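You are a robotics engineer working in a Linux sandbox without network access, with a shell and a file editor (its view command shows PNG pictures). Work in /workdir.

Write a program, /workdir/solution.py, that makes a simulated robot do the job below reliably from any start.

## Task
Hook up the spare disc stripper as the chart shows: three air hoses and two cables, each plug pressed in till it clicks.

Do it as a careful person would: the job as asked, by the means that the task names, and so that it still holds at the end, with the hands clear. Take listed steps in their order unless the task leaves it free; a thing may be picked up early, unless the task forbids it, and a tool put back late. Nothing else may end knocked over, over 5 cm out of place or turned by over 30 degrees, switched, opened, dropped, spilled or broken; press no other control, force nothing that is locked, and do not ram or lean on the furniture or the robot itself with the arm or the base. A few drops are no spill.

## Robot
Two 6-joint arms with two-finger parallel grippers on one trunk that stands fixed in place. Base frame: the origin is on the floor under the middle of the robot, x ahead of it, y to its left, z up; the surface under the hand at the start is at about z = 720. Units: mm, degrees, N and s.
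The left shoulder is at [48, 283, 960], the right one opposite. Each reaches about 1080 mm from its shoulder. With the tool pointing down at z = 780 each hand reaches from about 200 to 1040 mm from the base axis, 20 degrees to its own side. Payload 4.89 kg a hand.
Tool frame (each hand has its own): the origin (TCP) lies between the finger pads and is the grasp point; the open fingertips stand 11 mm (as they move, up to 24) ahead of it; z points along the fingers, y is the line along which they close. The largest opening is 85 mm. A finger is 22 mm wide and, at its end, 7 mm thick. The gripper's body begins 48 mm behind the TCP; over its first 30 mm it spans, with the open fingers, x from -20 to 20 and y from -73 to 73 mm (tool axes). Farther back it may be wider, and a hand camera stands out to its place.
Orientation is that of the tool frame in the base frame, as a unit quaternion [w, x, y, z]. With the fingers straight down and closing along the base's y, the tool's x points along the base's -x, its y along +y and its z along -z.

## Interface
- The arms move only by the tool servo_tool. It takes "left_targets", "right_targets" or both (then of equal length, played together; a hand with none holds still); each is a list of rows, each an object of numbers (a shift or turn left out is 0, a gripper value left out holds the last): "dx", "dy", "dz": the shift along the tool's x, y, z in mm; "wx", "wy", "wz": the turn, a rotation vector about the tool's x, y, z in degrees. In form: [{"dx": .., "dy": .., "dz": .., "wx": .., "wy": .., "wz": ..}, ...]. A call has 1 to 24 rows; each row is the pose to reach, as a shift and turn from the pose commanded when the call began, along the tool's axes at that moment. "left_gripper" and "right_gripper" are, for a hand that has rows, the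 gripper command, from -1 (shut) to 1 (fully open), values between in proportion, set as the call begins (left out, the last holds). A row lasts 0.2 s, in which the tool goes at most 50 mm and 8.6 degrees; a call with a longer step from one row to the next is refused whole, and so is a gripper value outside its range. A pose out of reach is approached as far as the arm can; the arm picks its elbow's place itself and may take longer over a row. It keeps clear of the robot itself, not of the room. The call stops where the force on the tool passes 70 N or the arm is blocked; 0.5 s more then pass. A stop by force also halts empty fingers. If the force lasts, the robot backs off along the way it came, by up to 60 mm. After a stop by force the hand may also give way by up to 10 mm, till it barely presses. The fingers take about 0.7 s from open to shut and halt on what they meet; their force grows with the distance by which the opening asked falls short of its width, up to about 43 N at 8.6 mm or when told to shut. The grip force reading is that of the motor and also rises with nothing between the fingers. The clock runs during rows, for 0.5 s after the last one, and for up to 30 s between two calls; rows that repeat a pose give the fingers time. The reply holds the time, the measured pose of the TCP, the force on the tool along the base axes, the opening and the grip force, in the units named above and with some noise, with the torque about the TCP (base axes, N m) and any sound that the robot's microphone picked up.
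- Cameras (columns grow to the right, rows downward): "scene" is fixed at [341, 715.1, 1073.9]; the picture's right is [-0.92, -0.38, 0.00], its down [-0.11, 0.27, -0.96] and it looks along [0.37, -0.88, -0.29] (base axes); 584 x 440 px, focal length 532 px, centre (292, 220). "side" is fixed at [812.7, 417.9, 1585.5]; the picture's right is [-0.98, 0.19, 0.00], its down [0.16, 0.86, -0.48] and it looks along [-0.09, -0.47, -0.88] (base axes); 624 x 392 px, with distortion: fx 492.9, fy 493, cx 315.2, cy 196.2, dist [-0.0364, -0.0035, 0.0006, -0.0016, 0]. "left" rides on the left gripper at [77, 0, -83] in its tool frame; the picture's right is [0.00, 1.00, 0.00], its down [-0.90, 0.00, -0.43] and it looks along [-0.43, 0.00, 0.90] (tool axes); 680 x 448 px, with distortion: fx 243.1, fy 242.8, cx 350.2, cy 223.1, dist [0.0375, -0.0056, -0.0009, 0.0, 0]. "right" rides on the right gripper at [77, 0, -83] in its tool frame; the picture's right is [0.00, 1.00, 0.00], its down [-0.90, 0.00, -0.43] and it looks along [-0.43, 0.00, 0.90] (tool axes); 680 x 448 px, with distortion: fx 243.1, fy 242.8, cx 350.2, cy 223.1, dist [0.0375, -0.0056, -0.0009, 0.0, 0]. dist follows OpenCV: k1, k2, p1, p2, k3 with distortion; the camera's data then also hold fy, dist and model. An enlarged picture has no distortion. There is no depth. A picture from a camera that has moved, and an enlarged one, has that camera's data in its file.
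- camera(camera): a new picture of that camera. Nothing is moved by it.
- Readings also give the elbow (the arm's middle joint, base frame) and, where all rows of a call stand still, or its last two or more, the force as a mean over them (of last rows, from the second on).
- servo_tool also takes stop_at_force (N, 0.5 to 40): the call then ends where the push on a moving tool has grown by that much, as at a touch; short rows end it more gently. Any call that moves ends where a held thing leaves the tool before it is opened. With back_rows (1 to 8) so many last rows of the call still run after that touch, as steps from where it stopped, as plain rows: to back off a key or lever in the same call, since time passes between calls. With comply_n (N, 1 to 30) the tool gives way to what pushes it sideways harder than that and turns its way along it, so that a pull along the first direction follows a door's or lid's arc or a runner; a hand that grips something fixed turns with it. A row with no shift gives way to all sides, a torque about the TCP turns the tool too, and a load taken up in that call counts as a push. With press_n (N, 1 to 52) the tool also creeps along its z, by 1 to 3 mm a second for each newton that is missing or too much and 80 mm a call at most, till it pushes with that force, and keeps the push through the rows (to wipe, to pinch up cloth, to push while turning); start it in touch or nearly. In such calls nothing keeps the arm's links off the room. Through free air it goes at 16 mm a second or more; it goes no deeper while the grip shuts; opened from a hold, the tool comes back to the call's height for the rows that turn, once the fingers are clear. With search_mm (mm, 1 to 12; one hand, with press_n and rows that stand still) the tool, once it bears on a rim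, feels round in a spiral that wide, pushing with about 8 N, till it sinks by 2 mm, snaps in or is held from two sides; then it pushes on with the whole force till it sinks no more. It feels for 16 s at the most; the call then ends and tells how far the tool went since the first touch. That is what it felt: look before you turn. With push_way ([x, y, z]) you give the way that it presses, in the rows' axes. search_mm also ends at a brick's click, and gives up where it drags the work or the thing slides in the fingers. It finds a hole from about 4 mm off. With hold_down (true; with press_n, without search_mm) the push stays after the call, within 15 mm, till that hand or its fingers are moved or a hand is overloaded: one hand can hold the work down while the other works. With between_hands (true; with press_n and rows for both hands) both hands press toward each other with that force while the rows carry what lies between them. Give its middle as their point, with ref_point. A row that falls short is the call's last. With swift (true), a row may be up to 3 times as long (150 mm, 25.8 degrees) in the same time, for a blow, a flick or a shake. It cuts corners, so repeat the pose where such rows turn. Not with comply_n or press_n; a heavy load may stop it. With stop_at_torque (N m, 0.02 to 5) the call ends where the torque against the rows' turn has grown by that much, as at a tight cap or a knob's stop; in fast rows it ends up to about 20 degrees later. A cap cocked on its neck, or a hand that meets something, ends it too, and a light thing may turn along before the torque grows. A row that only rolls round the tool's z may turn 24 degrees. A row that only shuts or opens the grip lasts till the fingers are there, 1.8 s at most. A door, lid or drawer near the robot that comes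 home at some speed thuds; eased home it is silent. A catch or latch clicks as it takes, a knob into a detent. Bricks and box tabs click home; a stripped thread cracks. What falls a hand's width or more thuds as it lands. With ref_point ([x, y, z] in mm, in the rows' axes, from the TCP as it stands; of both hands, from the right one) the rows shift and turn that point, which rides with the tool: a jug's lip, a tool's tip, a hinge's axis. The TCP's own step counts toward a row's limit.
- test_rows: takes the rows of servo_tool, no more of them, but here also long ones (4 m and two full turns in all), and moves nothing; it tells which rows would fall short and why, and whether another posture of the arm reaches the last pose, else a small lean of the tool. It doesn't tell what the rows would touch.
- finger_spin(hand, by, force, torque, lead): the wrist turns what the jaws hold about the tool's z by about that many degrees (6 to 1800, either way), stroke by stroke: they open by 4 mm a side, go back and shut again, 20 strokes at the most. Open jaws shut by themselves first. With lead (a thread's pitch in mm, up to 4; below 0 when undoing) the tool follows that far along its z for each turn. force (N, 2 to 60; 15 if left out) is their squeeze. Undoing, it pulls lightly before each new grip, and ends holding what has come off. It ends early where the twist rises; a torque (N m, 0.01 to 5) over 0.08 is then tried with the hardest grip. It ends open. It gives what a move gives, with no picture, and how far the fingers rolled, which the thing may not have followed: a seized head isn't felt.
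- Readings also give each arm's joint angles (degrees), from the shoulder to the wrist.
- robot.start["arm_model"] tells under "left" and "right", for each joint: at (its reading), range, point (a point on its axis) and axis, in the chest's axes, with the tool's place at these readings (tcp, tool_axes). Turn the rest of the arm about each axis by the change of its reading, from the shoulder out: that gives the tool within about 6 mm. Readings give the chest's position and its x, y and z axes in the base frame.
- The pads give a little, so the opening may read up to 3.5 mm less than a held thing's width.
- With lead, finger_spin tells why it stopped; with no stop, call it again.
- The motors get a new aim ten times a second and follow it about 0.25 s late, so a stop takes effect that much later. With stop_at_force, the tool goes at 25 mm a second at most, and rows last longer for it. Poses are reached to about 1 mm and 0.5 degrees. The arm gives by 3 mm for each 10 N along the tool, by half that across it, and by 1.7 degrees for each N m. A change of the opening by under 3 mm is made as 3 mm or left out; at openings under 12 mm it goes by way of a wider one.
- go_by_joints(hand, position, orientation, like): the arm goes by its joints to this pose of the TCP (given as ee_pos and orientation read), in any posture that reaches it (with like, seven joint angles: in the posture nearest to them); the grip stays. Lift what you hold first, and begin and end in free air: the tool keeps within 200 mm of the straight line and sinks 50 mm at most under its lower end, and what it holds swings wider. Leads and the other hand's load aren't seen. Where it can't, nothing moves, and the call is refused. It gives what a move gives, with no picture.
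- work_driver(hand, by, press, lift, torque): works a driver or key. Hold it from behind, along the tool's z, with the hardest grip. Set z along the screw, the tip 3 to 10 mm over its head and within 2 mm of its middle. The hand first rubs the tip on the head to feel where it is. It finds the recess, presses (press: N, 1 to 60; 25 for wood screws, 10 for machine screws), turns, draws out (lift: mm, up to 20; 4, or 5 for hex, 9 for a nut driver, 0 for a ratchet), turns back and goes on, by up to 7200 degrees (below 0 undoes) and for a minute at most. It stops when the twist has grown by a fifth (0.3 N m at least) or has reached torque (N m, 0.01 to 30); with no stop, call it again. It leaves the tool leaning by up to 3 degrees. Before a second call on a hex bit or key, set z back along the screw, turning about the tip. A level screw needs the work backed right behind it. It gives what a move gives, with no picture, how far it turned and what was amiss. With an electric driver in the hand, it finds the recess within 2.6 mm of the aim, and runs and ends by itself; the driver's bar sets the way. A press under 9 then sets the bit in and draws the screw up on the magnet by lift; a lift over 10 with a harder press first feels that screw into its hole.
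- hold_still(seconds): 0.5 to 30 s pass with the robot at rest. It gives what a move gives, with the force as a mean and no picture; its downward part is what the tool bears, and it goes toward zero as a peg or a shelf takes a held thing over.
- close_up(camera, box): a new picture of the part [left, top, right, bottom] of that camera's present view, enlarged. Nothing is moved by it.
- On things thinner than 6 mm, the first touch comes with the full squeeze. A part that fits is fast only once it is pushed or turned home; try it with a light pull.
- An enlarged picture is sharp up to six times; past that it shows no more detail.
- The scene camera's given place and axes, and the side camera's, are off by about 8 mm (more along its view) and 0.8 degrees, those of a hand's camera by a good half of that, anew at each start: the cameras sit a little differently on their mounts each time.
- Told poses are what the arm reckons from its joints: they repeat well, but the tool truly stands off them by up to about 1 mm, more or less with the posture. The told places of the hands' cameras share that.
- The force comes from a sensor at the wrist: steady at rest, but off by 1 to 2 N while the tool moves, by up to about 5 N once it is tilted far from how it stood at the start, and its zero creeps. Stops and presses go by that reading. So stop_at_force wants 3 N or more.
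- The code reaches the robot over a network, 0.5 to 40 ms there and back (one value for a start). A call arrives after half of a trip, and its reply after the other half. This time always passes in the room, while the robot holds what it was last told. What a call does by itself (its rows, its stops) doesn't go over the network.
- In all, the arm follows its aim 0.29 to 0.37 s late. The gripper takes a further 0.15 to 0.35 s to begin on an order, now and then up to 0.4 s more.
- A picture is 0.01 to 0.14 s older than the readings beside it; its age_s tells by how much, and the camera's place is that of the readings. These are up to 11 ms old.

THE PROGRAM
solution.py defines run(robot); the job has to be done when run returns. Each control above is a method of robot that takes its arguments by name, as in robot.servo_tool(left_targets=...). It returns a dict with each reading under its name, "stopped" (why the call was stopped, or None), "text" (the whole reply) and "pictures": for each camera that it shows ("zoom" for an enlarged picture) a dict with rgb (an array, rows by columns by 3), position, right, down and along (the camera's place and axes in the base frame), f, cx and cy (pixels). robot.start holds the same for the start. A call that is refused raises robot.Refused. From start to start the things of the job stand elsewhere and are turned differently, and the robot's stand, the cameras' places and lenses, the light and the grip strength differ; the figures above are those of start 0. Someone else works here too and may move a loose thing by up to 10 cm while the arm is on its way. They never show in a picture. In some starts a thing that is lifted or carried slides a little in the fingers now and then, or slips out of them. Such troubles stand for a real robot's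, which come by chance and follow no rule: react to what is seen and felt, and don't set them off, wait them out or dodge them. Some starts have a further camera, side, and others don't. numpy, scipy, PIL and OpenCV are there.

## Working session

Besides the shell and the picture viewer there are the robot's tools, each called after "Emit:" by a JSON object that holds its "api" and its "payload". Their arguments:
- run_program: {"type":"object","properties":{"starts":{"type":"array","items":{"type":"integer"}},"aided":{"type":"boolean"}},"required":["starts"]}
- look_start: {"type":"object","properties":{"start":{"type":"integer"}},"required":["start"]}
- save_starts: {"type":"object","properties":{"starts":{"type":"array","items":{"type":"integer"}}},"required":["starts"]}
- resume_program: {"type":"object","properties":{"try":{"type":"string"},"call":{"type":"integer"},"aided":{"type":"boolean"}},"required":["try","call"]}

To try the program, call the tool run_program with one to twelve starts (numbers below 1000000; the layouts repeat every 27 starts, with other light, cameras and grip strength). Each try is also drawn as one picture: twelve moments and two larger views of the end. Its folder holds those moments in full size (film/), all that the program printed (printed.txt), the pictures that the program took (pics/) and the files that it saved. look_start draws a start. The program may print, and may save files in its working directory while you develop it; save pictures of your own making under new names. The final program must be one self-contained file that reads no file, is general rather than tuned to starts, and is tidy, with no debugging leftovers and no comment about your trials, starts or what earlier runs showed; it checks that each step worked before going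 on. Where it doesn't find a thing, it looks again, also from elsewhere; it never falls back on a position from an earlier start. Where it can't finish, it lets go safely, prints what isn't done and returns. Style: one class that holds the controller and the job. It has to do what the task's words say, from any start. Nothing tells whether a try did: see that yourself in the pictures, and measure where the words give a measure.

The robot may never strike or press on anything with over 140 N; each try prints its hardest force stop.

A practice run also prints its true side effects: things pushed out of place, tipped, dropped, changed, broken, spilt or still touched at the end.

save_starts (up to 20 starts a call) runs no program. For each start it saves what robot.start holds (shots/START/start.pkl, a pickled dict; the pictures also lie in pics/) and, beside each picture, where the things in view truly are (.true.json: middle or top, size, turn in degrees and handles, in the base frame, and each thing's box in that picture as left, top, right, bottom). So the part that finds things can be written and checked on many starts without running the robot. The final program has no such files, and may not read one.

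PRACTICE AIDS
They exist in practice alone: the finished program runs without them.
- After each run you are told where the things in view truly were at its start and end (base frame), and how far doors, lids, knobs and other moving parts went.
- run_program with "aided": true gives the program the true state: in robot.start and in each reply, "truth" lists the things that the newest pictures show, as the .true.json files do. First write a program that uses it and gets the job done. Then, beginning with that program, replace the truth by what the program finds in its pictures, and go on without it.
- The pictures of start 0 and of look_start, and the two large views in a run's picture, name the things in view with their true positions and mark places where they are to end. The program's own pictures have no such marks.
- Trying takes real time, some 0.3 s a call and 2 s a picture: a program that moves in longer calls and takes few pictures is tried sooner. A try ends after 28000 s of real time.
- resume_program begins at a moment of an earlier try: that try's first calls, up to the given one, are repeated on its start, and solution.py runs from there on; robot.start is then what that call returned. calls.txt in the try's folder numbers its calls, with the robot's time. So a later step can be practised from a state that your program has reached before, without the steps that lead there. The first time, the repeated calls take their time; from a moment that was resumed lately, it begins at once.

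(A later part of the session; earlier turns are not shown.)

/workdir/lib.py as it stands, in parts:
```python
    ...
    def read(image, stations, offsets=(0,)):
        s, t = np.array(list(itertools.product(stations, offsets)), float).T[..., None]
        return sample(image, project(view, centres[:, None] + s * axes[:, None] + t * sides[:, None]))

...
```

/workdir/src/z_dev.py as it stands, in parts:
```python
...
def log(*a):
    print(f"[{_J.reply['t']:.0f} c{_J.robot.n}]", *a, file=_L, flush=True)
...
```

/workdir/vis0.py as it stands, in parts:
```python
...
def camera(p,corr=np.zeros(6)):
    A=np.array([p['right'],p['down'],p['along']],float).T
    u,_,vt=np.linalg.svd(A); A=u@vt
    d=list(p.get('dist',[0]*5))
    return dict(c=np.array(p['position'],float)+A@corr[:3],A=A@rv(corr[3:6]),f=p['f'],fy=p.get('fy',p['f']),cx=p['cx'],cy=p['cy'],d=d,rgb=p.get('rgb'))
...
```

Emit:
{"api": "run_program", "payload": {"starts": [571552,772000,27016,150001,545470,845467,27009,270009,540009,27000,270000,540000], "aided": true}}

```text
start 571552: the program ran to its end; ended at 790 s after 475 calls; force stops 0; side effects: none; picture: runs/083_start571552/film.png
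truly, at the start (base frame, mm): blue hose middle [597.0, -113.0, 723.0]; blue hose plug middle [602.0, 57.0, 728.0], turned -1.0 degrees; blue hose plug middle [598.0, -284.0, 728.0], turned -177.0 degrees; red hose middle [807.0, -143.0, 723.0]; red hose plug middle [804.0, 42.0, 728.0], turned -177.0 degrees; red hose plug middle [813.0, -328.0, 728.0], turned 1.0 degrees; green hose middle [824.0, 76.0, 725.0]; green hose plug middle [818.0, 249.0, 728.0], turned 8.0 degrees; green hose plug middle [736.0, 8.0, 750.0], turned 44.0 degrees; grey cable middle [899.0, -21.0, 732.0]; grey cable plug middle [883.0, 171.0, 728.0], turned -163.0 degrees; grey cable plug middle [863.0, -210.0, 728.0], turned -23.0 degrees; yellow cable middle [906.0, -98.0, 723.0]; yellow cable plug middle [908.0, 57.0, 728.0], turned -7.0 degrees; yellow cable plug middle [904.0, -253.0, 728.0], turned -37.0 degrees
truly, at the end (base frame, mm): blue hose middle [709.0, 165.0, 776.0]; blue hose plug middle [698.0, 124.0, 763.0], turned 16.0 degrees; blue hose plug middle [676.0, 200.0, 757.0], turned 69.0 degrees; red hose middle [740.0, -12.0, 780.0]; red hose plug middle [698.0, 82.0, 763.0], turned -1.0 degrees; red hose plug middle [698.0, -82.0, 765.0], turned 165.0 degrees; green hose middle [710.0, -31.0, 789.0]; green hose plug middle [698.0, 40.0, 763.0], turned 103.0 degrees; green hose plug middle [698.0, -128.0, 765.0], turned 151.0 degrees; grey cable middle [718.0, -107.0, 855.0]; grey cable plug middle [698.0, -4.0, 763.0], turned 16.0 degrees; grey cable plug middle [698.0, -202.0, 761.0], turned -179.0 degrees; yellow cable middle [715.0, -277.0, 860.0]; yellow cable plug middle [698.0, -248.0, 761.0], turned 8.0 degrees; yellow cable plug middle [698.0, -315.0,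 790.0], turned -180.0 degrees
All ten plugs are home.

start 772000: the program ran to its end; ended at 757 s after 438 calls; force stops 0; side effects: none; picture: runs/083_start772000/film.png
truly, at the start (base frame, mm): blue hose middle [597.0, -113.0, 723.0]; blue hose plug middle [602.0, 57.0, 728.0], turned -1.0 degrees; blue hose plug middle [598.0, -284.0, 728.0], turned -177.0 degrees; red hose middle [807.0, -143.0, 723.0]; red hose plug middle [804.0, 42.0, 728.0], turned -177.0 degrees; red hose plug middle [813.0, -328.0, 728.0], turned 1.0 degrees; green hose middle [824.0, 76.0, 725.0]; green hose plug middle [818.0, 249.0, 728.0], turned 8.0 degrees; green hose plug middle [736.0, 8.0, 750.0], turned 44.0 degrees; grey cable middle [899.0, -21.0, 732.0]; grey cable plug middle [883.0, 171.0, 728.0], turned -163.0 degrees; grey cable plug middle [863.0, -210.0, 728.0], turned -23.0 degrees; yellow cable middle [906.0, -98.0, 723.0]; yellow cable plug middle [908.0, 57.0, 728.0], turned -7.0 degrees; yellow cable plug middle [904.0, -253.0, 728.0], turned -37.0 degrees
truly, at the end (base frame, mm): blue hose middle [709.0, 181.0, 789.0]; blue hose plug middle [698.0, 124.0, 763.0], turned 15.0 degrees; blue hose plug middle [676.0, 200.0, 757.0], turned 170.0 degrees; red hose middle [743.0, -16.0, 788.0]; red hose plug middle [698.0, 82.0, 763.0], turned -14.0 degrees; red hose plug middle [698.0, -82.0, 765.0], turned 150.0 degrees; green hose middle [685.0, -64.0, 786.0]; green hose plug middle [698.0, 40.0, 763.0], turned 138.0 degrees; green hose plug middle [698.0, -128.0, 765.0], turned -22.0 degrees; grey cable middle [724.0, -96.0, 845.0]; grey cable plug middle [698.0, -4.0, 763.0], turned -165.0 degrees; grey cable plug middle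 [698.0, -202.0, 761.0], turned -10.0 degrees; yellow cable middle [715.0, -278.0, 860.0]; yellow cable plug middle [698.0, -248.0, 761.0], turned 5.0 degrees; yellow cable plug middle [698.0, -315.0, 790.0], turned -179.0 degrees
All ten plugs are home.

start 27016: the program ran to its end; ended at 594 s after 350 calls; force stops 0; side effects: none; picture: runs/083_start27016/film.png
truly, at the start (base frame, mm): blue hose middle [597.0, -113.0, 723.0]; blue hose plug middle [602.0, 57.0, 728.0], turned -1.0 degrees; blue hose plug middle [598.0, -284.0, 728.0], turned -177.0 degrees; red hose middle [807.0, -143.0, 723.0]; red hose plug middle [804.0, 42.0, 728.0], turned -177.0 degrees; red hose plug middle [813.0, -328.0, 728.0], turned 1.0 degrees; green hose middle [824.0, 76.0, 725.0]; green hose plug middle [818.0, 249.0, 728.0], turned 8.0 degrees; green hose plug middle [736.0, 8.0, 750.0], turned 44.0 degrees; grey cable middle [899.0, -21.0, 732.0]; grey cable plug middle [883.0, 171.0, 728.0], turned -163.0 degrees; grey cable plug middle [863.0, -210.0, 728.0], turned -23.0 degrees; yellow cable middle [906.0, -98.0, 723.0]; yellow cable plug middle [908.0, 57.0, 728.0], turned -7.0 degrees; yellow cable plug middle [904.0, -253.0, 728.0], turned -37.0 degrees
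truly, at the end (base frame, mm): blue hose middle [682.0, 120.0, 783.0]; blue hose plug middle [698.0, 124.0, 763.0], turned 15.0 degrees; blue hose plug middle [676.0, 200.0, 757.0], turned 165.0 degrees; red hose middle [731.0, 15.0, 768.0]; red hose plug middle [698.0, 82.0, 763.0], turned -15.0 degrees; red hose plug middle [698.0, -82.0, 765.0], turned -164.0 degrees; green hose middle [741.0, -38.0, 802.0]; green hose plug middle [698.0, 40.0, 763.0], turned -167.0 degrees; green hose plug middle [698.0, -128.0, 765.0], turned -28.0 degrees; grey cable middle [719.0, -107.0, 855.0]; grey cable plug middle [698.0, -4.0, 763.0], turned 17.0 degrees; grey cable plug middle [698.0, -202.0, 761.0], turned 179.0 degrees; yellow cable middle [715.0, -277.0, 860.0]; yellow cable plug middle [698.0, -248.0, 761.0], turned 7.0 degrees; yellow cable plug middle [698.0, -315.0, 790.0], turned -180.0 degrees
All ten plugs are home.

start 150001: the program ran to its end; ended at 724 s after 445 calls; force stops 0; side effects: none; picture: runs/083_start150001/film.png
truly, at the start (base frame, mm): blue hose middle [597.0, -113.0, 723.0]; blue hose plug middle [602.0, 57.0, 728.0], turned -1.0 degrees; blue hose plug middle [598.0, -284.0, 728.0], turned -177.0 degrees; red hose middle [807.0, -143.0, 723.0]; red hose plug middle [804.0, 42.0, 728.0], turned -177.0 degrees; red hose plug middle [813.0, -328.0, 728.0], turned 1.0 degrees; green hose middle [824.0, 76.0, 725.0]; green hose plug middle [818.0, 249.0, 728.0], turned 8.0 degrees; green hose plug middle [736.0, 8.0, 750.0], turned 44.0 degrees; grey cable middle [899.0, -21.0, 732.0]; grey cable plug middle [883.0, 171.0, 728.0], turned -163.0 degrees; grey cable plug middle [863.0, -210.0, 728.0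], turned -23.0 degrees; yellow cable middle [906.0, -98.0, 723.0]; yellow cable plug middle [908.0, 57.0, 728.0], turned -7.0 degrees; yellow cable plug middle [904.0, -253.0, 728.0], turned -37.0 degrees
truly, at the end (base frame, mm): blue hose middle [655.0, 134.0, 771.0]; blue hose plug middle [698.0, 124.0, 763.0], turned 14.0 degrees; blue hose plug middle [676.0, 200.0, 757.0], turned 75.0 degrees; red hose middle [727.0, 6.0, 765.0]; red hose plug middle [698.0, 82.0, 763.0], turned -14.0 degrees; red hose plug middle [698.0, -82.0, 765.0], turned -164.0 degrees; green hose middle [719.0, -57.0, 796.0]; green hose plug middle [698.0, -128.0, 765.0], turned 2.0 degrees; green hose plug middle [698.0, 40.0, 763.0], turned -70.0 degrees; grey cable middle [711.0, -102.0, 855.0]; grey cable plug middle [698.0, -4.0, 763.0], turned 106.0 degrees; grey cable plug middle [698.0, -202.0, 761.0], turned 110.0 degrees; yellow cable middle [714.0, -277.0, 860.0]; yellow cable plug middle [698.0, -248.0, 761.0], turned 11.0 degrees; yellow cable plug middle [698.0, -315.0, 790.0], turned -176.0 degrees
All ten plugs are home.

start 545470: the program ran to its end; ended at 697 s after 404 calls; force stops 0; side effects: none; picture: runs/083_start545470/film.png
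truly, at the start (base frame, mm): blue hose middle [597.0, -113.0, 723.0]; blue hose plug middle [602.0, 57.0, 728.0], turned -1.0 degrees; blue hose plug middle [599.0, -284.0, 728.0], turned -177.0 degrees; red hose middle [807.0, -143.0, 723.0]; red hose plug middle [803.0, 42.0, 728.0], turned -177.0 degrees; red hose plug middle [813.0, -328.0, 728.0], turned 1.0 degrees; green hose middle [824.0, 76.0, 725.0]; green hose plug middle [817.0, 249.0, 728.0], turned 8.0 degrees; green hose plug middle [736.0, 8.0, 750.0], turned 44.0 degrees; grey cable middle [899.0, -20.0, 732.0]; grey cable plug middle [883.0, 171.0, 728.0], turned -163.0 degrees; grey cable plug middle [863.0, -209.0, 728.0], turned -23.0 degrees; yellow cable middle [906.0, -97.0, 723.0]; yellow cable plug middle [908.0, 58.0, 728.0], turned -7.0 degrees; yellow cable plug middle [904.0, -252.0, 728.0], turned -37.0 degrees
truly, at the end (base frame, mm): blue hose middle [706.0, 153.0, 779.0]; blue hose plug middle [698.0, 124.0, 763.0], turned 14.0 degrees; blue hose plug middle [676.0, 200.0, 757.0], turned 46.0 degrees; red hose middle [727.0, 2.0, 771.0]; red hose plug middle [698.0, 82.0, 763.0], turned -45.0 degrees; red hose plug middle [698.0, -82.0, 765.0], turned -164.0 degrees; green hose middle [682.0, -36.0, 806.0]; green hose plug middle [698.0, -128.0, 765.0], turned 5.0 degrees; green hose plug middle [698.0, 40.0, 763.0], turned -73.0 degrees; grey cable middle [709.0, -98.0, 857.0]; grey cable plug middle [698.0, -4.0, 763.0], turned -105.0 degrees; grey cable plug middle [698.0, -202.0, 761.0], turned -43.0 degrees; yellow cable middle [720.0, -282.0, 856.0]; yellow cable plug middle [698.0, -248.0, 761.0], turned -84.0 degrees; yellow cable plug middle [698.0, -315.0,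 790.0], turned -179.0 degrees
All ten plugs are home.

start 845467: the program ran to its end; ended at 829 s after 481 calls; force stops 0; side effects: none; picture: runs/083_start845467/film.png
truly, at the start (base frame, mm): blue hose middle [597.0, -113.0, 723.0]; blue hose plug middle [602.0, 57.0, 728.0], turned -1.0 degrees; blue hose plug middle [598.0, -284.0, 728.0], turned -177.0 degrees; red hose middle [807.0, -143.0, 723.0]; red hose plug middle [804.0, 42.0, 728.0], turned -177.0 degrees; red hose plug middle [813.0, -328.0, 728.0], turned 1.0 degrees; green hose middle [824.0, 76.0, 725.0]; green hose plug middle [818.0, 249.0, 728.0], turned 8.0 degrees; green hose plug middle [736.0, 8.0, 750.0], turned 44.0 degrees; grey cable middle [899.0, -21.0, 732.0]; grey cable plug middle [883.0, 171.0, 728.0], turned -163.0 degrees; grey cable plug middle [863.0, -210.0, 728.0], turned -23.0 degrees; yellow cable middle [906.0, -98.0, 723.0]; yellow cable plug middle [908.0, 57.0, 728.0], turned -7.0 degrees; yellow cable plug middle [904.0, -253.0, 728.0], turned -37.0 degrees
truly, at the end (base frame, mm): blue hose middle [726.0, 153.0, 779.0]; blue hose plug middle [676.0, 200.0, 757.0], turned -58.0 degrees; blue hose plug middle [698.0, 124.0, 763.0], turned -161.0 degrees; red hose middle [739.0, -11.0, 780.0]; red hose plug middle [698.0, 82.0, 763.0], turned -3.0 degrees; red hose plug middle [698.0, -82.0, 765.0], turned 163.0 degrees; green hose middle [728.0, -43.0, 816.0]; green hose plug middle [698.0, 40.0, 763.0], turned 75.0 degrees; green hose plug middle [698.0, -128.0, 765.0], turned -67.0 degrees; grey cable middle [721.0, -107.0, 853.0]; grey cable plug middle [698.0, -4.0, 763.0], turned 15.0 degrees; grey cable plug middle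 [698.0, -202.0, 761.0], turned 165.0 degrees; yellow cable middle [714.0, -278.0, 860.0]; yellow cable plug middle [698.0, -248.0, 761.0], turned 13.0 degrees; yellow cable plug middle [698.0, -315.0, 790.0], turned 176.0 degrees
All ten plugs are home.

start 27009: the program ran to its end; ended at 799 s after 462 calls; force stops 0; side effects: none; picture: runs/083_start27009/film.png
truly, at the start (base frame, mm): blue hose middle [592.0, 68.0, 723.0]; blue hose plug middle [602.0, 238.0, 728.0], turned -4.0 degrees; blue hose plug middle [581.0, -102.0, 728.0], turned 177.0 degrees; red hose middle [791.0, 99.0, 723.0]; red hose plug middle [783.0, 284.0, 728.0], turned -177.0 degrees; red hose plug middle [799.0, -86.0, 728.0], turned -23.0 degrees; green hose middle [826.0, 194.0, 723.0]; green hose plug middle [869.0, 374.0, 728.0], turned 167.0 degrees; green hose plug middle [785.0, 14.0, 728.0], turned -24.0 degrees; grey cable middle [917.0, 30.0, 726.0]; grey cable plug middle [991.0, 209.0, 728.0], turned 155.0 degrees; grey cable plug middle [881.0, -161.0, 728.0], turned -8.0 degrees; yellow cable middle [923.0, 135.0, 724.0]; yellow cable plug middle [902.0, 288.0, 728.0], turned -173.0 degrees; yellow cable plug middle [961.0, -15.0, 728.0], turned 15.0 degrees
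truly, at the end (base frame, mm): blue hose middle [655.0, 233.0, 773.0]; blue hose plug middle [698.0, 224.0, 763.0], turned 14.0 degrees; blue hose plug middle [676.0, 300.0, 757.0], turned 76.0 degrees; red hose middle [741.0, 96.0, 778.0]; red hose plug middle [698.0, 182.0, 763.0], turned 15.0 degrees; red hose plug middle [698.0, 18.0, 765.0], turned 164.0 degrees; green hose middle [740.0, 63.0, 793.0]; green hose plug middle [698.0, 140.0, 763.0], turned 166.0 degrees; green hose plug middle [698.0, -28.0, 765.0], turned -9.0 degrees; grey cable middle [738.0, -6.0, 823.0]; grey cable plug middle [698.0, 96.0, 763.0], turned 0.0 degrees; grey cable plug middle [698.0, -102.0, 761.0], turned -160.0 degrees; yellow cable middle [683.0, -211.0, 822.0]; yellow cable plug middle [698.0, -215.0, 790.0], turned -75.0 degrees; yellow cable plug middle [698.0, -148.0, 761.0], turned -179.0 degrees
All ten plugs are home.

start 270009: the program ran to its end; ended at 883 s after 466 calls; force stops 0; side effects: none; picture: runs/083_start270009/film.png
truly, at the start (base frame, mm): blue hose middle [592.0, 68.0, 723.0]; blue hose plug middle [602.0, 238.0, 728.0], turned -4.0 degrees; blue hose plug middle [581.0, -102.0, 728.0], turned 177.0 degrees; red hose middle [791.0, 99.0, 723.0]; red hose plug middle [783.0, 284.0, 728.0], turned -177.0 degrees; red hose plug middle [799.0, -86.0, 728.0], turned -23.0 degrees; green hose middle [826.0, 194.0, 723.0]; green hose plug middle [869.0, 374.0, 728.0], turned 167.0 degrees; green hose plug middle [785.0, 14.0, 728.0], turned -24.0 degrees; grey cable middle [917.0, 30.0, 726.0]; grey cable plug middle [991.0, 209.0, 728.0], turned 155.0 degrees; grey cable plug middle [881.0, -161.0, 728.0], turned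 -8.0 degrees; yellow cable middle [923.0, 135.0, 724.0]; yellow cable plug middle [902.0, 288.0, 728.0], turned -173.0 degrees; yellow cable plug middle [961.0, -15.0, 728.0], turned 15.0 degrees
truly, at the end (base frame, mm): blue hose middle [710.0, 249.0, 783.0]; blue hose plug middle [676.0, 300.0, 757.0], turned 4.0 degrees; blue hose plug middle [698.0, 224.0, 763.0], turned 76.0 degrees; red hose middle [742.0, 90.0, 782.0]; red hose plug middle [698.0, 182.0, 763.0], turned -44.0 degrees; red hose plug middle [698.0, 18.0, 765.0], turned 174.0 degrees; green hose middle [743.0, 54.0, 794.0]; green hose plug middle [698.0, 140.0, 763.0], turned -163.0 degrees; green hose plug middle [698.0, -28.0, 765.0], turned -45.0 degrees; grey cable middle [720.0, -12.0, 854.0]; grey cable plug middle [698.0, 96.0, 763.0], turned -46.0 degrees; grey cable plug middle [698.0, -102.0, 761.0], turned -153.0 degrees; yellow cable middle [681.0, -152.0, 810.0]; yellow cable plug middle [697.0, -215.0, 790.0], turned 1.0 degrees; yellow cable plug middle [698.0, -148.0, 761.0], turned -147.0 degrees
All ten plugs are home.

start 540009: the program ran to its end; ended at 972 s after 504 calls; force stops 0; side effects: none; picture: runs/083_start540009/film.png
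truly, at the start (base frame, mm): blue hose middle [592.0, 68.0, 723.0]; blue hose plug middle [602.0, 238.0, 728.0], turned -4.0 degrees; blue hose plug middle [581.0, -102.0, 728.0], turned 177.0 degrees; red hose middle [791.0, 99.0, 723.0]; red hose plug middle [783.0, 284.0, 728.0], turned -177.0 degrees; red hose plug middle [799.0, -86.0, 728.0], turned -23.0 degrees; green hose middle [826.0, 194.0, 723.0]; green hose plug middle [869.0, 374.0, 728.0], turned 167.0 degrees; green hose plug middle [785.0, 14.0, 728.0], turned -24.0 degrees; grey cable middle [917.0, 30.0, 726.0]; grey cable plug middle [991.0, 209.0, 728.0], turned 155.0 degrees; grey cable plug middle [881.0, -161.0, 728.0], turned -8.0 degrees; yellow cable middle [923.0, 135.0, 724.0]; yellow cable plug middle [902.0, 288.0, 728.0], turned -173.0 degrees; yellow cable plug middle [961.0, -15.0, 728.0], turned 15.0 degrees
truly, at the end (base frame, mm): blue hose middle [712.0, 261.0, 782.0]; blue hose plug middle [676.0, 300.0, 757.0], turned -13.0 degrees; blue hose plug middle [698.0, 224.0, 763.0], turned 106.0 degrees; red hose middle [732.0, 96.0, 772.0]; red hose plug middle [698.0, 182.0, 763.0], turned -30.0 degrees; red hose plug middle [698.0, 18.0, 765.0], turned -139.0 degrees; green hose middle [743.0, 46.0, 785.0]; green hose plug middle [698.0, -28.0, 765.0], turned 15.0 degrees; green hose plug middle [698.0, 140.0, 763.0], turned 151.0 degrees; grey cable middle [722.0, -7.0, 853.0]; grey cable plug middle [698.0, 96.0, 763.0], turned 3.0 degrees; grey cable plug middle [698.0, -102.0, 761.0], turned -160.0 degrees; yellow cable middle [688.0, -213.0, 822.0]; yellow cable plug middle [698.0, -215.0, 790.0], turned -30.0 degrees; yellow cable plug middle [698.0, -148.0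, 761.0], turned 180.0 degrees
All ten plugs are home.

start 27000: the program ran to its end; ended at 1113 s after 623 calls; force stops 0; side effects: none; picture: runs/083_start27000/film.png
truly, at the start (base frame, mm): blue hose middle [590.0, 83.0, 723.0]; blue hose plug middle [598.0, 253.0, 728.0], turned -3.0 degrees; blue hose plug middle [580.0, -87.0, 728.0], turned 177.0 degrees; red hose middle [821.0, -77.0, 723.0]; red hose plug middle [800.0, 107.0, 728.0], turned 5.0 degrees; red hose plug middle [839.0, -260.0, 728.0], turned -175.0 degrees; green hose middle [881.0, 7.0, 727.0]; green hose plug middle [896.0, 172.0, 728.0], turned 164.0 degrees; green hose plug middle [968.0, -23.0, 728.0], turned 137.0 degrees; grey cable middle [827.0, -146.0, 728.0]; grey cable plug middle [880.0, 42.0, 728.0], turned 163.0 degrees; grey cable plug middle [800.0, -339.0, 728.0], turned -6.0 degrees; yellow cable middle [927.0, -6.0, 723.0]; yellow cable plug middle [944.0, 148.0, 728.0], turned 176.0 degrees; yellow cable plug middle [909.0, -160.0, 728.0], turned -166.0 degrees
truly, at the end (base frame, mm): blue hose middle [657.0, 131.0, 782.0]; blue hose plug middle [698.0, 124.0, 763.0], turned 15.0 degrees; blue hose plug middle [676.0, 200.0, 757.0], turned 105.0 degrees; red hose middle [725.0, 1.0, 773.0]; red hose plug middle [698.0, 82.0, 763.0], turned -73.0 degrees; red hose plug middle [698.0, -82.0, 765.0], turned 167.0 degrees; green hose middle [739.0, -54.0, 789.0]; green hose plug middle [698.0, 40.0, 763.0], turned 45.0 degrees; green hose plug middle [698.0, -128.0, 765.0], turned -46.0 degrees; grey cable middle [720.0, -102.0, 854.0]; grey cable plug middle [698.0, -4.0, 763.0], turned -114.0 degrees; grey cable plug middle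 [698.0, -202.0, 761.0], turned -75.0 degrees; yellow cable middle [708.0, -271.0, 860.0]; yellow cable plug middle [698.0, -315.0, 790.0], turned 69.0 degrees; yellow cable plug middle [698.0, -248.0, 761.0], turned -180.0 degrees
All ten plugs are home.

start 270000: the program ran to its end; ended at 638 s after 379 calls; force stops 0; side effects: none; picture: runs/083_start270000/film.png
truly, at the start (base frame, mm): blue hose middle [590.0, 83.0, 723.0]; blue hose plug middle [598.0, 253.0, 728.0], turned -3.0 degrees; blue hose plug middle [580.0, -87.0, 728.0], turned 177.0 degrees; red hose middle [821.0, -77.0, 723.0]; red hose plug middle [800.0, 107.0, 728.0], turned 5.0 degrees; red hose plug middle [839.0, -260.0, 728.0], turned -175.0 degrees; green hose middle [881.0, 7.0, 727.0]; green hose plug middle [896.0, 172.0, 728.0], turned 164.0 degrees; green hose plug middle [968.0, -23.0, 728.0], turned 137.0 degrees; grey cable middle [827.0, -146.0, 728.0]; grey cable plug middle [880.0, 42.0, 728.0], turned 163.0 degrees; grey cable plug middle [800.0, -339.0, 728.0], turned -6.0 degrees; yellow cable middle [927.0, -6.0, 723.0]; yellow cable plug middle [944.0, 148.0, 728.0], turned 176.0 degrees; yellow cable plug middle [909.0, -160.0, 728.0], turned -166.0 degrees
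truly, at the end (base frame, mm): blue hose middle [732.0, 167.0, 785.0]; blue hose plug middle [698.0, 124.0, 763.0], turned 14.0 degrees; blue hose plug middle [676.0, 200.0, 757.0], turned 163.0 degrees; red hose middle [749.0, -8.0, 787.0]; red hose plug middle [698.0, 82.0, 763.0], turned -14.0 degrees; red hose plug middle [698.0, -82.0, 765.0], turned -165.0 degrees; green hose middle [747.0, -40.0, 794.0]; green hose plug middle [698.0, 40.0, 763.0], turned -165.0 degrees; green hose plug middle [698.0, -128.0, 765.0], turned -45.0 degrees; grey cable middle [743.0, -113.0, 806.0]; grey cable plug middle [698.0, -4.0, 763.0], turned -62.0 degrees; grey cable plug middle [698.0, -202.0, 761.0], turned -107.0 degrees; yellow cable middle [714.0, -279.0, 860.0]; yellow cable plug middle [698.0, -248.0, 761.0], turned -9.0 degrees; yellow cable plug middle [698.0, -315.0, 790.0], turned 179.0 degrees
All ten plugs are home.

start 540000: the program ran to its end; ended at 752 s after 448 calls; force stops 0; side effects: none; picture: runs/083_start540000/film.png
truly, at the start (base frame, mm): blue hose middle [590.0, 83.0, 723.0]; blue hose plug middle [598.0, 253.0, 728.0], turned -3.0 degrees; blue hose plug middle [580.0, -87.0, 728.0], turned 177.0 degrees; red hose middle [821.0, -77.0, 723.0]; red hose plug middle [800.0, 107.0, 728.0], turned 5.0 degrees; red hose plug middle [839.0, -260.0, 728.0], turned -175.0 degrees; green hose middle [881.0, 7.0, 727.0]; green hose plug middle [896.0, 172.0, 728.0], turned 164.0 degrees; green hose plug middle [968.0, -23.0, 728.0], turned 137.0 degrees; grey cable middle [827.0, -146.0, 728.0]; grey cable plug middle [880.0, 42.0, 728.0], turned 163.0 degrees; grey cable plug middle [800.0, -339.0, 728.0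], turned -6.0 degrees; yellow cable middle [927.0, -6.0, 723.0]; yellow cable plug middle [944.0, 148.0, 728.0], turned 176.0 degrees; yellow cable plug middle [909.0, -160.0, 728.0], turned -166.0 degrees
truly, at the end (base frame, mm): blue hose middle [735.0, 167.0, 786.0]; blue hose plug middle [698.0, 124.0, 763.0], turned 14.0 degrees; blue hose plug middle [676.0, 200.0, 757.0], turned -165.0 degrees; red hose middle [747.0, -22.0, 793.0]; red hose plug middle [698.0, 81.0, 763.0], turned -22.0 degrees; red hose plug middle [698.0, -82.0, 766.0], turned 179.0 degrees; green hose middle [727.0, -63.0, 803.0]; green hose plug middle [698.0, 40.0, 763.0], turned -15.0 degrees; green hose plug middle [698.0, -128.0, 765.0], turned -45.0 degrees; grey cable middle [743.0, -98.0, 801.0]; grey cable plug middle [698.0, -4.0, 763.0], turned -104.0 degrees; grey cable plug middle [698.0, -202.0, 761.0], turned -65.0 degrees; yellow cable middle [722.0, -282.0, 855.0]; yellow cable plug middle [698.0, -248.0, 761.0], turned -42.0 degrees; yellow cable plug middle [698.0, -315.0, 790.0], turned -180.0 degrees
All ten plugs are home.
```

```bash
cd /workdir; cat > t37.py <<'EOF'
# outcome of each nudged pick
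import glob,re,sys
for f in sorted(glob.glob(f'runs/{sys.argv[1]}*/log.txt')):
    L=open(f).read().split('\n')
    for i,l in enumerate(L):
        if 'plan_plugging' in l and 'NUDGE' in l:
            out=[]
            for k in L[i+1:]:
                w=k.split()
                if len(w)<3: break
                if w[2] in('plan_drawing','plan_shifting'): out.append(w[2]); 
                if w[2]=='pick': out.append('pick'+w[3])
                if w[2]=='servo' and 'stopped' in k: out.append('F')
                if w[2]=='look_in_hand' and not any('lean' in o for o in out): out.append(re.sub(r'\s+',' ',k.split('look_in_hand')[1].split('open')[0]))
                if w[2]=='insert': out.append('ins'+w[3])
                if w[2]=='handle': break
            m=re.search(r'plan_plugging (\w+) (\[.*?\] h\S+ e\S+) -> (\w+).*lean (\S+).*cost (\S+) NUDGE (\[.*?\])',l)
            print(f[14:-8],*[re.sub(r'\.\d?|(?<=\[) +','',re.sub(r'\s+',' ',g)) for g in m.groups()],'|',*out)
EOF
python3 t37.py 083
```

```text
150001 left [601 56 727] h89 e0 P 45 85 [-9 0 -0 ] | pickTrue  [ 3.7 -0.5 27.4] lean 45.3  F insFalse insTrue
150001 right [774 -215 727] h-87 e-0 SHUT 45 31 [15 0 -0 ] | pickTrue  [-0.3 -0.2 27.2] lean 45.9  insTrue
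27000 left [598 252 727] h87 e0 P 45 21 [-9 0 -0 ] | pickTrue  [ 0.6 0.8 25.9] lean 45.6  insTrue
27000 right [774 103 727] h107 e0 A 45 44 [8 2 -0 ] | pickFalse
27000 right [773 14 727] h101 e0 B 45 18 [8 1 -0 ] | pickTrue  [ 0.9 0.1 28.8] lean 43.4  insTrue
270000 left [598 253 727] h87 e0 P 45 21 [-9 0 -0 ] | pickTrue  [ 2.4 0.1 27.6] lean 44.9  insTrue
270000 right [601 -136 727] h-106 e0 AIR 45 52 [-14 4 0 ] | plan_shifting pickTrue  [-11.3 -0.1 22.9] lean -90.4 
270000 right [778 -232 727] h-91 e0 OUT 45 16 [9 -0 -0 ] | pickTrue  [ 2.5 -0.3 31.1] lean 45.6  insTrue
270009 left [601 237 727] h87 e-0 P 45 44 [-9 0 -0 ] | pickTrue  [-0. -0.5 23.3] lean 45.8 
270009 left [773 286 727] h97 e0 A 45 41 [8 1 -0 ] | pickTrue  [ 1.3 -0.5 26.6] lean 44.5  insTrue
27009 left [602 237 727] h87 e0 P 45 44 [-9 0 -0 ] | pickTrue  [ 2. 0.1 28.9] lean 45.1  insTrue
27016 left [601 56 727] h89 e0 P 45 85 [-9 0 -0 ] | pickTrue  [ 2.4 -0.9 27.5] lean 46.0  insTrue
540000 left [597 252 727] h87 e0 P 45 21 [-9 0 -0 ] | pickTrue  [ 1.5 -0.6 26.4] lean 45.6  insTrue
540000 left [774 81 727] h85 e0 B 53 107 [15 -1 0 ] | F pickFalse
540000 left [784 91 727] h85 e0 COIL 45 19 [9 -0 0 ] | pickTrue  [ 3.1 -0.6 26.6] lean 43.6  insTrue
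540009 left [601 238 727] h87 e0 P 45 44 [-9 0 -0 ] | pickTrue  [-0.5 -0.7 23.8] lean 44.8 
545470 left [602 57 727] h89 e0 P 45 85 [-9 0 -0 ] | pickTrue  [ 0.9 -0.2 24.3] lean 44.6  insTrue
545470 left [773 169 727] h94 e0 A 45 30 [15 1 -0] | pickTrue  [ 1.4 -0. 26.5] lean 45.3  insTrue
545470 right [774 22 727] h110 e0 B 45 18 [8 3 -0 ] | pickTrue  [ 1.8 0.6 29.1] lean 46.2  insTrue
571552 left [602 56 727] h89 e0 P 45 85 [-9 0 -0 ] | pickTrue  [ 2.2 -0.2 28.1] lean 45.5  insTrue
772000 left [602 56 727] h89 e0 P 45 85 [-9 0 -0 ] | pickTrue  [ 1.7 0.2 27.1] lean 45.5  insTrue
772000 right [596 -139 727] h-115 e0 AIR 45 40 [-8 3 0 ] | plan_shifting pickTrue  [-11.4 0.2 22.4] lean -90.0 
772000 right [775 44 727] h97 e0 A 45 45 [8 1 -0 ] | pickTrue  [ 0.9 0. 26.6] lean 45.1  insTrue
845467 left [601 57 727] h89 e0 P 45 85 [-9 0 -0 ] | pickTrue  [-2.1 -0.7 21.6] lean 44.0 
```

```bash
cd /workdir && for r in 845467 540009 270009 545470 571552; do echo == $r; awk '/plan_plugging/{p=1} p{print} /look_in_hand/{n++; if(n==2) exit}' runs/083_start$r/log.txt | cut -c1-200 | grep -v resting; done; grep -A14 "^3[0-3] servo" runs/083_start845467/texts.txt | grep -v "right_\|chest\|joint\|elbow" | cut -c1-170
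```

```text
== 845467
[29 c24] plan_plugging left [601.7  57.4 727.9] h89 e0 -> P held [ 1.7  0.  27.5] lean 45.0 wrist [0.0, 0.0, 1.0] open 22 cost 85 NUDGE [-9.   0.1 -0. ] (0.4s)
[38 c27] measure_plug       [601.5  58.2 728.7] h89 e0 s0.80 l1.00 (0.1s)
[43 c30] measure_plug       [594.8  57.6 728.5] h90 e1 s0.70 l0.99 (0.1s)
[44 c31] grip 17 reads 17.3 force 0.1 (0.0s)
[48 c33] pick True open 15.1 (0.4s)
[48 c34] look_in_hand [-2.1 -0.7 21.6] lean 44.0 open 15.1 base [590.9  51.8 773.9] tilt 88.9 TRUE [([592.0, 51.0, 772.0], 0.0, 90), ([590.0, -287.0, 728.0], -171.0, 90)] (0.4s)
[48 c35]     servo left {'stop_at_force': 8} [644.3, 5.8, 1109.9] [-2.1, -1.0, 0.0] open 15.1 None ['left hand out of reach, approached as far as the arm can: row 24 (row 24: joint 3 at its end (1 is 
[64 c35] haul FAILED (0.0s)
[96 c41] lay_down done (0.4s)
[96 c41] lay_out done (0.4s)
[96 c41] handle seated 0 real 138 (1.2s)
[99 c46] measure_plug       [873.9 249.3 727.4] h80 e-1 s0.80 l0.94 (0.1s)
[99 c46] measure_plug       [872.9 248.3 726.8] h79 e-2 s0.83 l0.68 (0.1s)
[99 c46] measure_plug       [873.9 249.3 727.3] h80 e-1 s0.76 l0.94 (0.1s)
[99 c46] confirm   [872.6 251.4 728.8] h79 e-0 l0.88 => [873.1 248.7 727.9] h81 e0 (0.4s)
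[99 c48] measure_plug       [678.7  35.7 762.3] h176 e1 s0.71 l0.73 (0.1s)
[99 c48] measure_plug       [678.5  35.  762.5] h175 e2 s0.82 l0.97 (0.1s)
[99 c48] measure_plug       [678.8  35.7 762.1] h176 e1 s0.71 l0.73 (0.1s)
[99 c48] confirm   [681.1  35.9 762.6] h174 e7 l0.87 => [678.8  35.6 762. ] h176 e2 (0.4s)
[99 c48] find_plugs blue 2 ['[873.1 248.7 727.9] h81 e0', '[678.8  35.6 762. ] h176 e2'] TRUE [([874.0, 247.0, 728.0], 177.0, 88), ([679.0, 35.0, 763.0], 82.0, 92)] (1.8s)
[99 c48] plan_plugging left [678.8  35.6 762. ] h176 e2 -> P held [ 4.4  0.  26.6] lean 60.0 wrist [0.04, -0.0, 1.0] open 22 cost 26 (0.2s)
[99 c48] plan_drawing left [873.1 248.7 727.9] h81 e0 -> None held [11.6  0.  17.5] lean 90.0 wrist [0.0, 0.0, 1.0] open 22 cost 21 aim [897.6 430.2 728.2] (2.9s)
[110 c51] measure_plug       [872.8 246.2 723.6] h79 e-6 s0.83 l0.76 (0.1s)
[113 c54] measure_plug       [873.1 247.3 726.4] h79 e-4 s0.86 l0.71 (0.1s)
[115 c55] grip 17 reads 16.9 force 0.0 (0.0s)
[119 c57] pick True open 14.8 (0.4s)
[119 c58] look_in_hand [13.1 -0.9 17.6] lean 91.0 open 14.8 base [872.4 249.  772.8] tilt 87.5 TRUE [([873.0, 248.0, 772.0], 177.0, 88), ([679.0, 32.0, 763.0], 79.0, 94)] (0.4s)
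== 540009
[29 c25] plan_plugging left [601.5 238.  727.9] h87 e0 -> P held [ 1.7  0.  27.5] lean 45.0 wrist [0.0, 0.0, 1.0] open 22 cost 44 NUDGE [-9.   0.5 -0. ] (0.2s)
[40 c28] measure_plug       [601.8 239.2 729.2] h86 e0 s0.80 l1.00 (0.1s)
[44 c31] measure_plug       [595.  239.9 728.8] h89 e1 s0.80 l1.00 (0.1s)
[46 c32] grip 17 reads 17.3 force 0.1 (0.0s)
[49 c34] pick True open 15.1 (0.3s)
[49 c35] look_in_hand [-0.5 -0.7 23.8] lean 44.8 open 15.1 base [591.5 235.2 773.8] tilt 89.6 TRUE [([592.0, 233.0, 772.0], -5.0, 90), ([584.0, -105.0, 728.0], 179.0, 90)] (0.4s)
[56 c38] look_in_hand [-1.8  0.1 23. ] lean 48.4 open 15.1 base [697.7 224.6 796.8] tilt 3.5 TRUE [([699.0, 224.0, 797.0], 15.0, 3), ([582.0, -7.0, 728.0], 146.0, 90)] (0.5s)
== 270009
[29 c25] plan_plugging left [601.4 237.6 727.9] h87 e-0 -> P held [ 1.7  0.  27.5] lean 45.0 wrist [0.0, 0.0, 1.0] open 22 cost 44 NUDGE [-9.   0.5 -0. ] (0.3s)
[40 c28] measure_plug       [601.9 238.7 728.3] h86 e0 s0.80 l1.00 (0.1s)
[44 c31] measure_plug       [594.6 237.4 727.9] h90 e-0 s0.77 l1.00 (0.2s)
[46 c32] grip 17 reads 17.6 force 0.0 (0.0s)
[49 c34] pick True open 15.2 (0.5s)
[49 c35] look_in_hand [-0.  -0.5 23.3] lean 45.8 open 15.2 base [591.5 234.7 774.1] tilt 90.4 TRUE [([592.0, 233.0, 773.0], -3.0, 90), ([585.0, -103.0, 728.0], -6.0, 90)] (0.5s)
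[57 c38] look_in_hand [-0.8 -0.4 23.2] lean 46.6 open 15.2 base [697.7 223.7 795.4] tilt 0.6 TRUE [([699.0, 224.0, 796.0], 16.0, 0), ([599.0, -13.0, 728.0], 161.0, 88)] (0.4s)
== 545470
[29 c25] plan_plugging left [602.4  57.7 727.9] h89 e0 -> P held [ 1.7  0.  27.5] lean 45.0 wrist [0.0, 0.0, 1.0] open 22 cost 85 NUDGE [-9.   0.1 -0. ] (0.4s)
[39 c28] measure_plug       [602.7  59.2 728.5] h89 e1 s0.75 l1.00 (0.1s)
[43 c31] measure_plug       [597.   58.1 729.8] h90 e-0 s0.62 l1.00 (0.1s)
[45 c32] grip 17 reads 16.7 force 0.0 (0.0s)
[48 c34] pick True open 15.1 (0.5s)
[48 c35] look_in_hand [ 0.9 -0.2 24.3] lean 44.6 open 15.1 base [593.1  56.3 774.3] tilt 89.9 TRUE [([593.0, 55.0, 772.0], 0.0, 90), ([586.0, -283.0, 728.0], -143.0, 90)] (0.4s)
[55 c38] look_in_hand [-1.   0.3 24.8] lean 45.9 open 15.1 base [700.9 125.  796.7] tilt 1.0 TRUE [([701.0, 125.0, 797.0], 14.0, 1), ([589.0, -110.0, 728.0], 151.0, 90)] (0.4s)
== 571552
[29 c26] plan_plugging left [602.8  56.8 727.9] h89 e0 -> P held [ 1.7  0.  27.5] lean 45.0 wrist [0.0, 0.0, 1.0] open 22 cost 85 NUDGE [-9.   0.1 -0. ] (0.5s)
[39 c29] measure_plug       [602.9  57.  727.2] h89 e1 s0.75 l1.00 (0.1s)
[43 c32] measure_plug       [598.3  57.4 728.6] h88 e-0 s0.72 l1.00 (0.1s)
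[45 c33] grip 17 reads 16.7 force 0.0 (0.0s)
[48 c35] pick True open 15.1 (0.4s)
[48 c36] look_in_hand [ 2.2 -0.2 28.1] lean 45.5 open 15.1 base [593.8  57.9 773. ] tilt 90.3 TRUE [([593.0, 58.0, 773.0], 0.0, 90), ([545.0, -273.0, 728.0], -172.0, 90)] (0.5s)
[55 c39] look_in_hand [ 1.  -1.  29.6] lean 46.9 open 15.1 base [700.7 124.  795.5] tilt 1.3 TRUE [([700.0, 124.0, 796.0], 14.0, 0), ([599.0, -116.0, 728.0], 158.0, 90)] (0.4s)
31 servo_tool {'left_targets': (3, [0]), 'left_gripper': -0.6} 
 t: 44.5
left_ee_pos: [591.8, 38.0, 745.6]
left_orientation: [-0.27, 0.655, 0.652, 0.27]
left_wrist_force: [-1.7, -1.3, 0.5]
left_mean force: [-1.63, -1.1, 0.34]
left_moment: [0.14, -0.21, -0.11]
left_opening: 17.3
left_finger_force: 0.1
--
32 servo_tool {'left_targets': (3, [0]), 'left_gripper': -1.0} 
 t: 46.2
left_ee_pos: [591.8, 38.0, 745.6]
left_orientation: [-0.27, 0.655, 0.652, 0.27]
left_wrist_force: [-1.7, -1.2, 0.4]
left_mean force: [-1.64, -1.15, 0.36]
left_moment: [0.13, -0.21, -0.12]
left_opening: 15.1
left_finger_force: 31.4
--
33 servo_tool {'left_targets': (5, [31.8, -0.1, -31.9, 0.0, 0.0, -0.0])} 
 t: 48.0
left_ee_pos: [591.6, 38.0, 790.7]
left_orientation: [-0.27, 0.655, 0.652, 0.27]
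left_wrist_force: [-2.0, -0.8, 0.1]
left_moment: [0.09, -0.22, -0.17]
left_opening: 15.1
left_finger_force: 30.9
```

```bash
cd /workdir && cat > t38.py <<'EOF'
# axial slide seen right after the pick
import glob,re,numpy as np,collections
R=[]
for f in sorted(glob.glob('runs/*/log.txt')):
    if int(f[5:8])<50: continue
    plan=None
    for l in open(f):
        if m:=re.search(r'plan_(plugging|shifting|drawing) (left|right) \[(.*?)\] h(\S+) e(\S+) -> (\w+) held \[(.*?)\] lean (\S+) wrist \[(.*?)\]',l):
            plan=(m[1],m[2],np.array(m[3].split(),float),int(m[4]),m[6],np.array(m[7].split(),float),float(m[8]),'NUDGE' in l)
        if m:=re.search(r'grip 17 reads (\S+)',l): o17=float(m[1])
        if plan and (m:=re.search(r'look_in_hand \[(.*?)\] lean (-?[\d.]+)',l)):
            a=np.radians(plan[6]); ax=np.array([np.sin(a),0,np.cos(a)]); d=np.array(m[1].split(),float)-plan[5]
            R.append((d@ax,f[5:-8],plan[0],plan[1],plan[4],plan[6],plan[7],plan[2].round().tolist(),plan[3],o17,round(float(m[2])-plan[6]))); plan=None
for kind in ('plugging','shifting','drawing'):
    s=np.array([r[0] for r in R if r[2]==kind and not r[6]]); print(kind,len(s),np.histogram(s,[-99,-7,-5,-3.5,-2,2,3.5,5,7,99])[0])
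s=np.array([r[0] for r in R if r[6]]); print('nudge',s.round(1))
C=collections.Counter(r[1] for r in R if r[0]<-3.5); print(C.most_common(12),len({r[1] for r in R}))
for r in sorted(R)[:32]: print(round(r[0],1),*r[1:])
EOF
python3 t38.py
```

```text
Traceback (most recent call last):
  File "/workdir/t38.py", line 13, in <module>
    R.append((d@ax,f[5:-8],plan[0],plan[1],plan[4],plan[6],plan[7],plan[2].round().tolist(),plan[3],o17,round(float(m[2])-plan[6]))); plan=None
                                                                                                    ^^^
NameError: name 'o17' is not defined
```

```bash
cd /workdir && sed -i 's/^    plan=None$/    plan=None; o17=0/' t38.py && python3 t38.py
```

```text
plugging 672 [  7   9  15  12 626   3   0   0   0]
shifting 186 [  2   1   5   7 169   1   1   0   0]
drawing 60 [ 0  1  0  1 56  2  0  0  0]
nudge [ 1.3 -1.6 -1.9  0.4  0.6  3.1 -4.2 -0.9  1.2  0.5 -0.9  0.4 -4.2 -2.8
 -0.9  1.2  0.8 -0.3 -1.2 -6.9]
[('073_start641801', 3), ('080_start40873', 3), ('083_start27009', 3), ('067_start129982', 2), ('073_start296360', 2), ('082_start269989', 2), ('082_start545470', 2), ('082_start772000', 2), ('083_start270009', 2), ('083_start845467', 2), ('050_start236708', 1), ('050_start285103', 1)] 74
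-10.0 073_start641801 plugging left IN 45.0 False [807.0, 66.0, 728.0] -102 16.4 0
-9.3 083_start27009 plugging left EYE 45.0 False [793.0, 301.0, 728.0] 95 16.8 0
-8.7 080_start40873 plugging left EYE 60.0 False [817.0, 20.0, 728.0] -106 16.3 14
-7.9 080_start641801 plugging right EYE 60.0 False [890.0, 99.0, 728.0] 82 17.1 -1
-7.8 082_start545470 plugging right EYE 53.0 False [780.0, -221.0, 728.0] -119 17.6 0
-7.6 082_start269989 plugging right EYE 53.0 False [782.0, -225.0, 728.0] -119 16.8 0
-7.4 083_start845467 plugging right EYE 45.0 False [824.0, -243.0, 728.0] -106 17.6 0
-7.4 083_start27009 shifting right None -45.0 False [845.0, -69.0, 743.0] 85 16.5 6
-7.1 073_start27016 shifting left None 105.0 False [848.0, 183.0, 732.0] 17 17.3 32
-6.9 083_start845467 plugging left P 45.0 True [602.0, 57.0, 728.0] 89 17.3 -1
-6.4 082_start772000 plugging right EYE 45.0 False [898.0, -255.0, 728.0] -88 16.8 0
-6.3 073_start477206 plugging left EYE 45.0 False [910.0, 225.0, 728.0] 79 16.8 0
-6.2 082_start545470 plugging right EYE 45.0 False [786.0, -247.0, 728.0] -115 17.3 0
-6.2 073_start176117 plugging left IN 45.0 False [905.0, -47.0, 728.0] -88 17.2 0
-5.8 073_start30005 plugging left EYE 45.0 False [887.0, -105.0, 728.0] -93 16.8 0
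-5.6 083_start27009 drawing left None 90.0 False [839.0, 305.0, 728.0] 82 16.8 0
-5.6 067_start129982 plugging right OUT 45.0 False [868.0, -294.0, 728.0] -92 16.7 0
-5.4 073_start296360 plugging left EYE 45.0 False [905.0, -95.0, 728.0] -86 16.3 0
-5.1 050_start236708 shifting right None 105.0 False [805.0, -167.0, 728.0] -80 0 8
-5.1 067_start129982 plugging right EYE 45.0 False [905.0, 151.0, 728.0] 74 17.7 0
-5.1 067_start296166 plugging left EYE 45.0 False [818.0, -127.0, 728.0] -113 17.1 0
-4.9 073_start296360 plugging right OUT 45.0 False [883.0, -303.0, 728.0] -86 17.2 0
-4.8 083_start772000 shifting right None 90.0 False [772.0, -177.0, 728.0] -90 17.7 27
-4.7 082_start772000 plugging right EYE 45.0 False [852.0, -251.0, 728.0] -96 16.8 0
-4.6 073_start641801 shifting right None 90.0 False [772.0, -224.0, 728.0] -90 16.4 -4
-4.5 082_start30005 plugging right OUT 45.0 False [864.0, -279.0, 728.0] -90 16.8 0
-4.5 083_start571552 plugging right EYE 45.0 False [894.0, -256.0, 728.0] -90 16.4 0
-4.4 080_start40873 plugging left EYE 60.0 False [858.0, 14.0, 728.0] -90 16.3 -1
-4.3 050_start344421 plugging left EYE 45.0 False [900.0, 276.0, 728.0] 77 0 0
-4.2 067_start557706 plugging left OUT 45.0 False [841.0, -167.0, 728.0] -96 16.8 0
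-4.2 083_start270009 plugging left P 45.0 True [601.0, 238.0, 728.0] 87 17.6 1
-4.2 083_start540009 plugging left P 45.0 True [602.0, 238.0, 728.0] 87 17.3 0
```

```bash
cd /workdir && cat > solution.py <<'EOF'
def run(robot):
    def see(tag):
        r=robot.camera(camera='left')
        print(tag,[(t['centre'],t['yaw']) for t in r['truth'] if t['name'].startswith('blue') and t['name'].endswith('plug')])
    def sv(rows,**k):
        r=robot.servo_tool(left_targets=rows,**k); print(r['t'],r['left_ee_pos'],r['left_wrist_force'],r['left_opening'],r['left_finger_force'],end=' ')
    S=[{'dz':0}]*3
    see('start')
    sv(S,left_gripper=-0.6); see('17')
    sv(S,left_gripper=-1); see('shut')
    sv(S*3); see('wait')
    for i in range(5):
        sv([dict(dx=6.4,dz=-6.4)]); see('up')
    sv(S*3); see('wait')
EOF
```

```text
(no output)
```

Emit:
{"api": "resume_program", "payload": {"try": "083_start845467", "call": 30, "aided": true}}

```text
start 845467: the program ran to its end; ended at 56 s after 19 calls; force stops 0; side effects: sr blue a is still touched; picture: runs/084_start845467/film.png
truly, at the start (base frame, mm): blue hose middle [597.0, -113.0, 723.0]; blue hose plug middle [602.0, 57.0, 728.0], turned -1.0 degrees; blue hose plug middle [598.0, -284.0, 728.0], turned -177.0 degrees; red hose middle [807.0, -143.0, 723.0]; red hose plug middle [804.0, 42.0, 728.0], turned -177.0 degrees; red hose plug middle [813.0, -328.0, 728.0], turned 1.0 degrees; green hose middle [824.0, 76.0, 725.0]; green hose plug middle [818.0, 249.0, 728.0], turned 8.0 degrees; green hose plug middle [736.0, 8.0, 750.0], turned 44.0 degrees; grey cable middle [899.0, -21.0, 732.0]; grey cable plug middle [883.0, 171.0, 728.0], turned -163.0 degrees; grey cable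 plug middle [863.0, -210.0, 728.0], turned -23.0 degrees; yellow cable middle [906.0, -98.0, 723.0]; yellow cable plug middle [908.0, 57.0, 728.0], turned -7.0 degrees; yellow cable plug middle [904.0, -253.0, 728.0], turned -37.0 degrees
truly, at the end (base frame, mm): blue hose middle [593.0, -113.0, 740.0]; blue hose plug middle [592.0, 54.0, 773.0], turned 1.0 degrees; blue hose plug middle [593.0, -283.0, 728.0], turned -179.0 degrees; red hose middle [807.0, -143.0, 723.0]; red hose plug middle [804.0, 42.0, 728.0], turned -177.0 degrees; red hose plug middle [813.0, -328.0, 728.0], turned 1.0 degrees; green hose middle [824.0, 76.0, 725.0]; green hose plug middle [818.0, 249.0, 728.0], turned 8.0 degrees; green hose plug middle [736.0, 8.0, 750.0], turned 44.0 degrees; grey cable middle [899.0, -21.0, 732.0]; grey cable plug middle [883.0, 171.0, 728.0], turned -163.0 degrees; grey cable plug middle [863.0, -210.0, 728.0], turned -23.0 degrees; yellow cable middle [906.0, -98.0, 723.0]; yellow cable plug middle [908.0, 57.0, 728.0], turned -7.0 degrees; yellow cable plug middle [904.0, -253.0, 728.0], turned -37.0 degrees
start [([595.0, 56.0, 728.0], 1.0), ([600.0, -287.0, 728.0], -160.0)]
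44.4 [591.9, 37.8, 745.6] [-1.7, -0.9, 0.5] 17.3 0.1 17 [([592.0, 55.0, 728.0], 1.0), ([590.0, -287.0, 728.0], -171.0)]
46.1 [591.9, 37.8, 745.7] [-1.6, -1.6, 0.5] 15.1 30.7 shut [([592.0, 54.0, 728.0], 1.0), ([587.0, -289.0, 728.0], -179.0)]
48.6 [591.9, 37.8, 745.7] [-1.7, -1.2, 0.2] 15.1 31.1 wait [([592.0, 54.0, 728.0], 1.0), ([587.0, -289.0, 728.0], -179.0)]
49.6 [591.7, 37.7, 754.2] [-2.0, -1.4, -0.2] 15.1 30.9 up [([592.0, 54.0, 736.0], 1.0), ([587.0, -289.0, 728.0], -180.0)]
50.5 [591.6, 37.8, 763.4] [-2.3, -1.1, 0.4] 15.1 30.4 up [([592.0, 54.0, 745.0], 1.0), ([587.0, -288.0, 728.0], -114.0)]
51.4 [591.8, 37.9, 772.8] [-2.2, -1.2, 0.4] 15.1 30.8 up [([592.0, 54.0, 754.0], 1.0), ([587.0, -287.0, 728.0], 178.0)]
52.4 [591.9, 37.6, 781.7] [-2.0, -1.4, 0.0] 15.1 31.2 up [([592.0, 54.0, 763.0], 1.0), ([589.0, -286.0, 728.0], -122.0)]
53.3 [591.6, 37.9, 791.1] [-2.1, -1.0, -0.1] 15.1 30.9 up [([592.0, 54.0, 773.0], 1.0), ([590.0, -283.0, 728.0], -175.0)]
55.8 [591.7, 37.9, 791.1] [-2.0, -1.1, -0.1] 15.1 31.0 wait [([592.0, 54.0, 773.0], 1.0), ([593.0, -283.0, 728.0], -179.0)]
```

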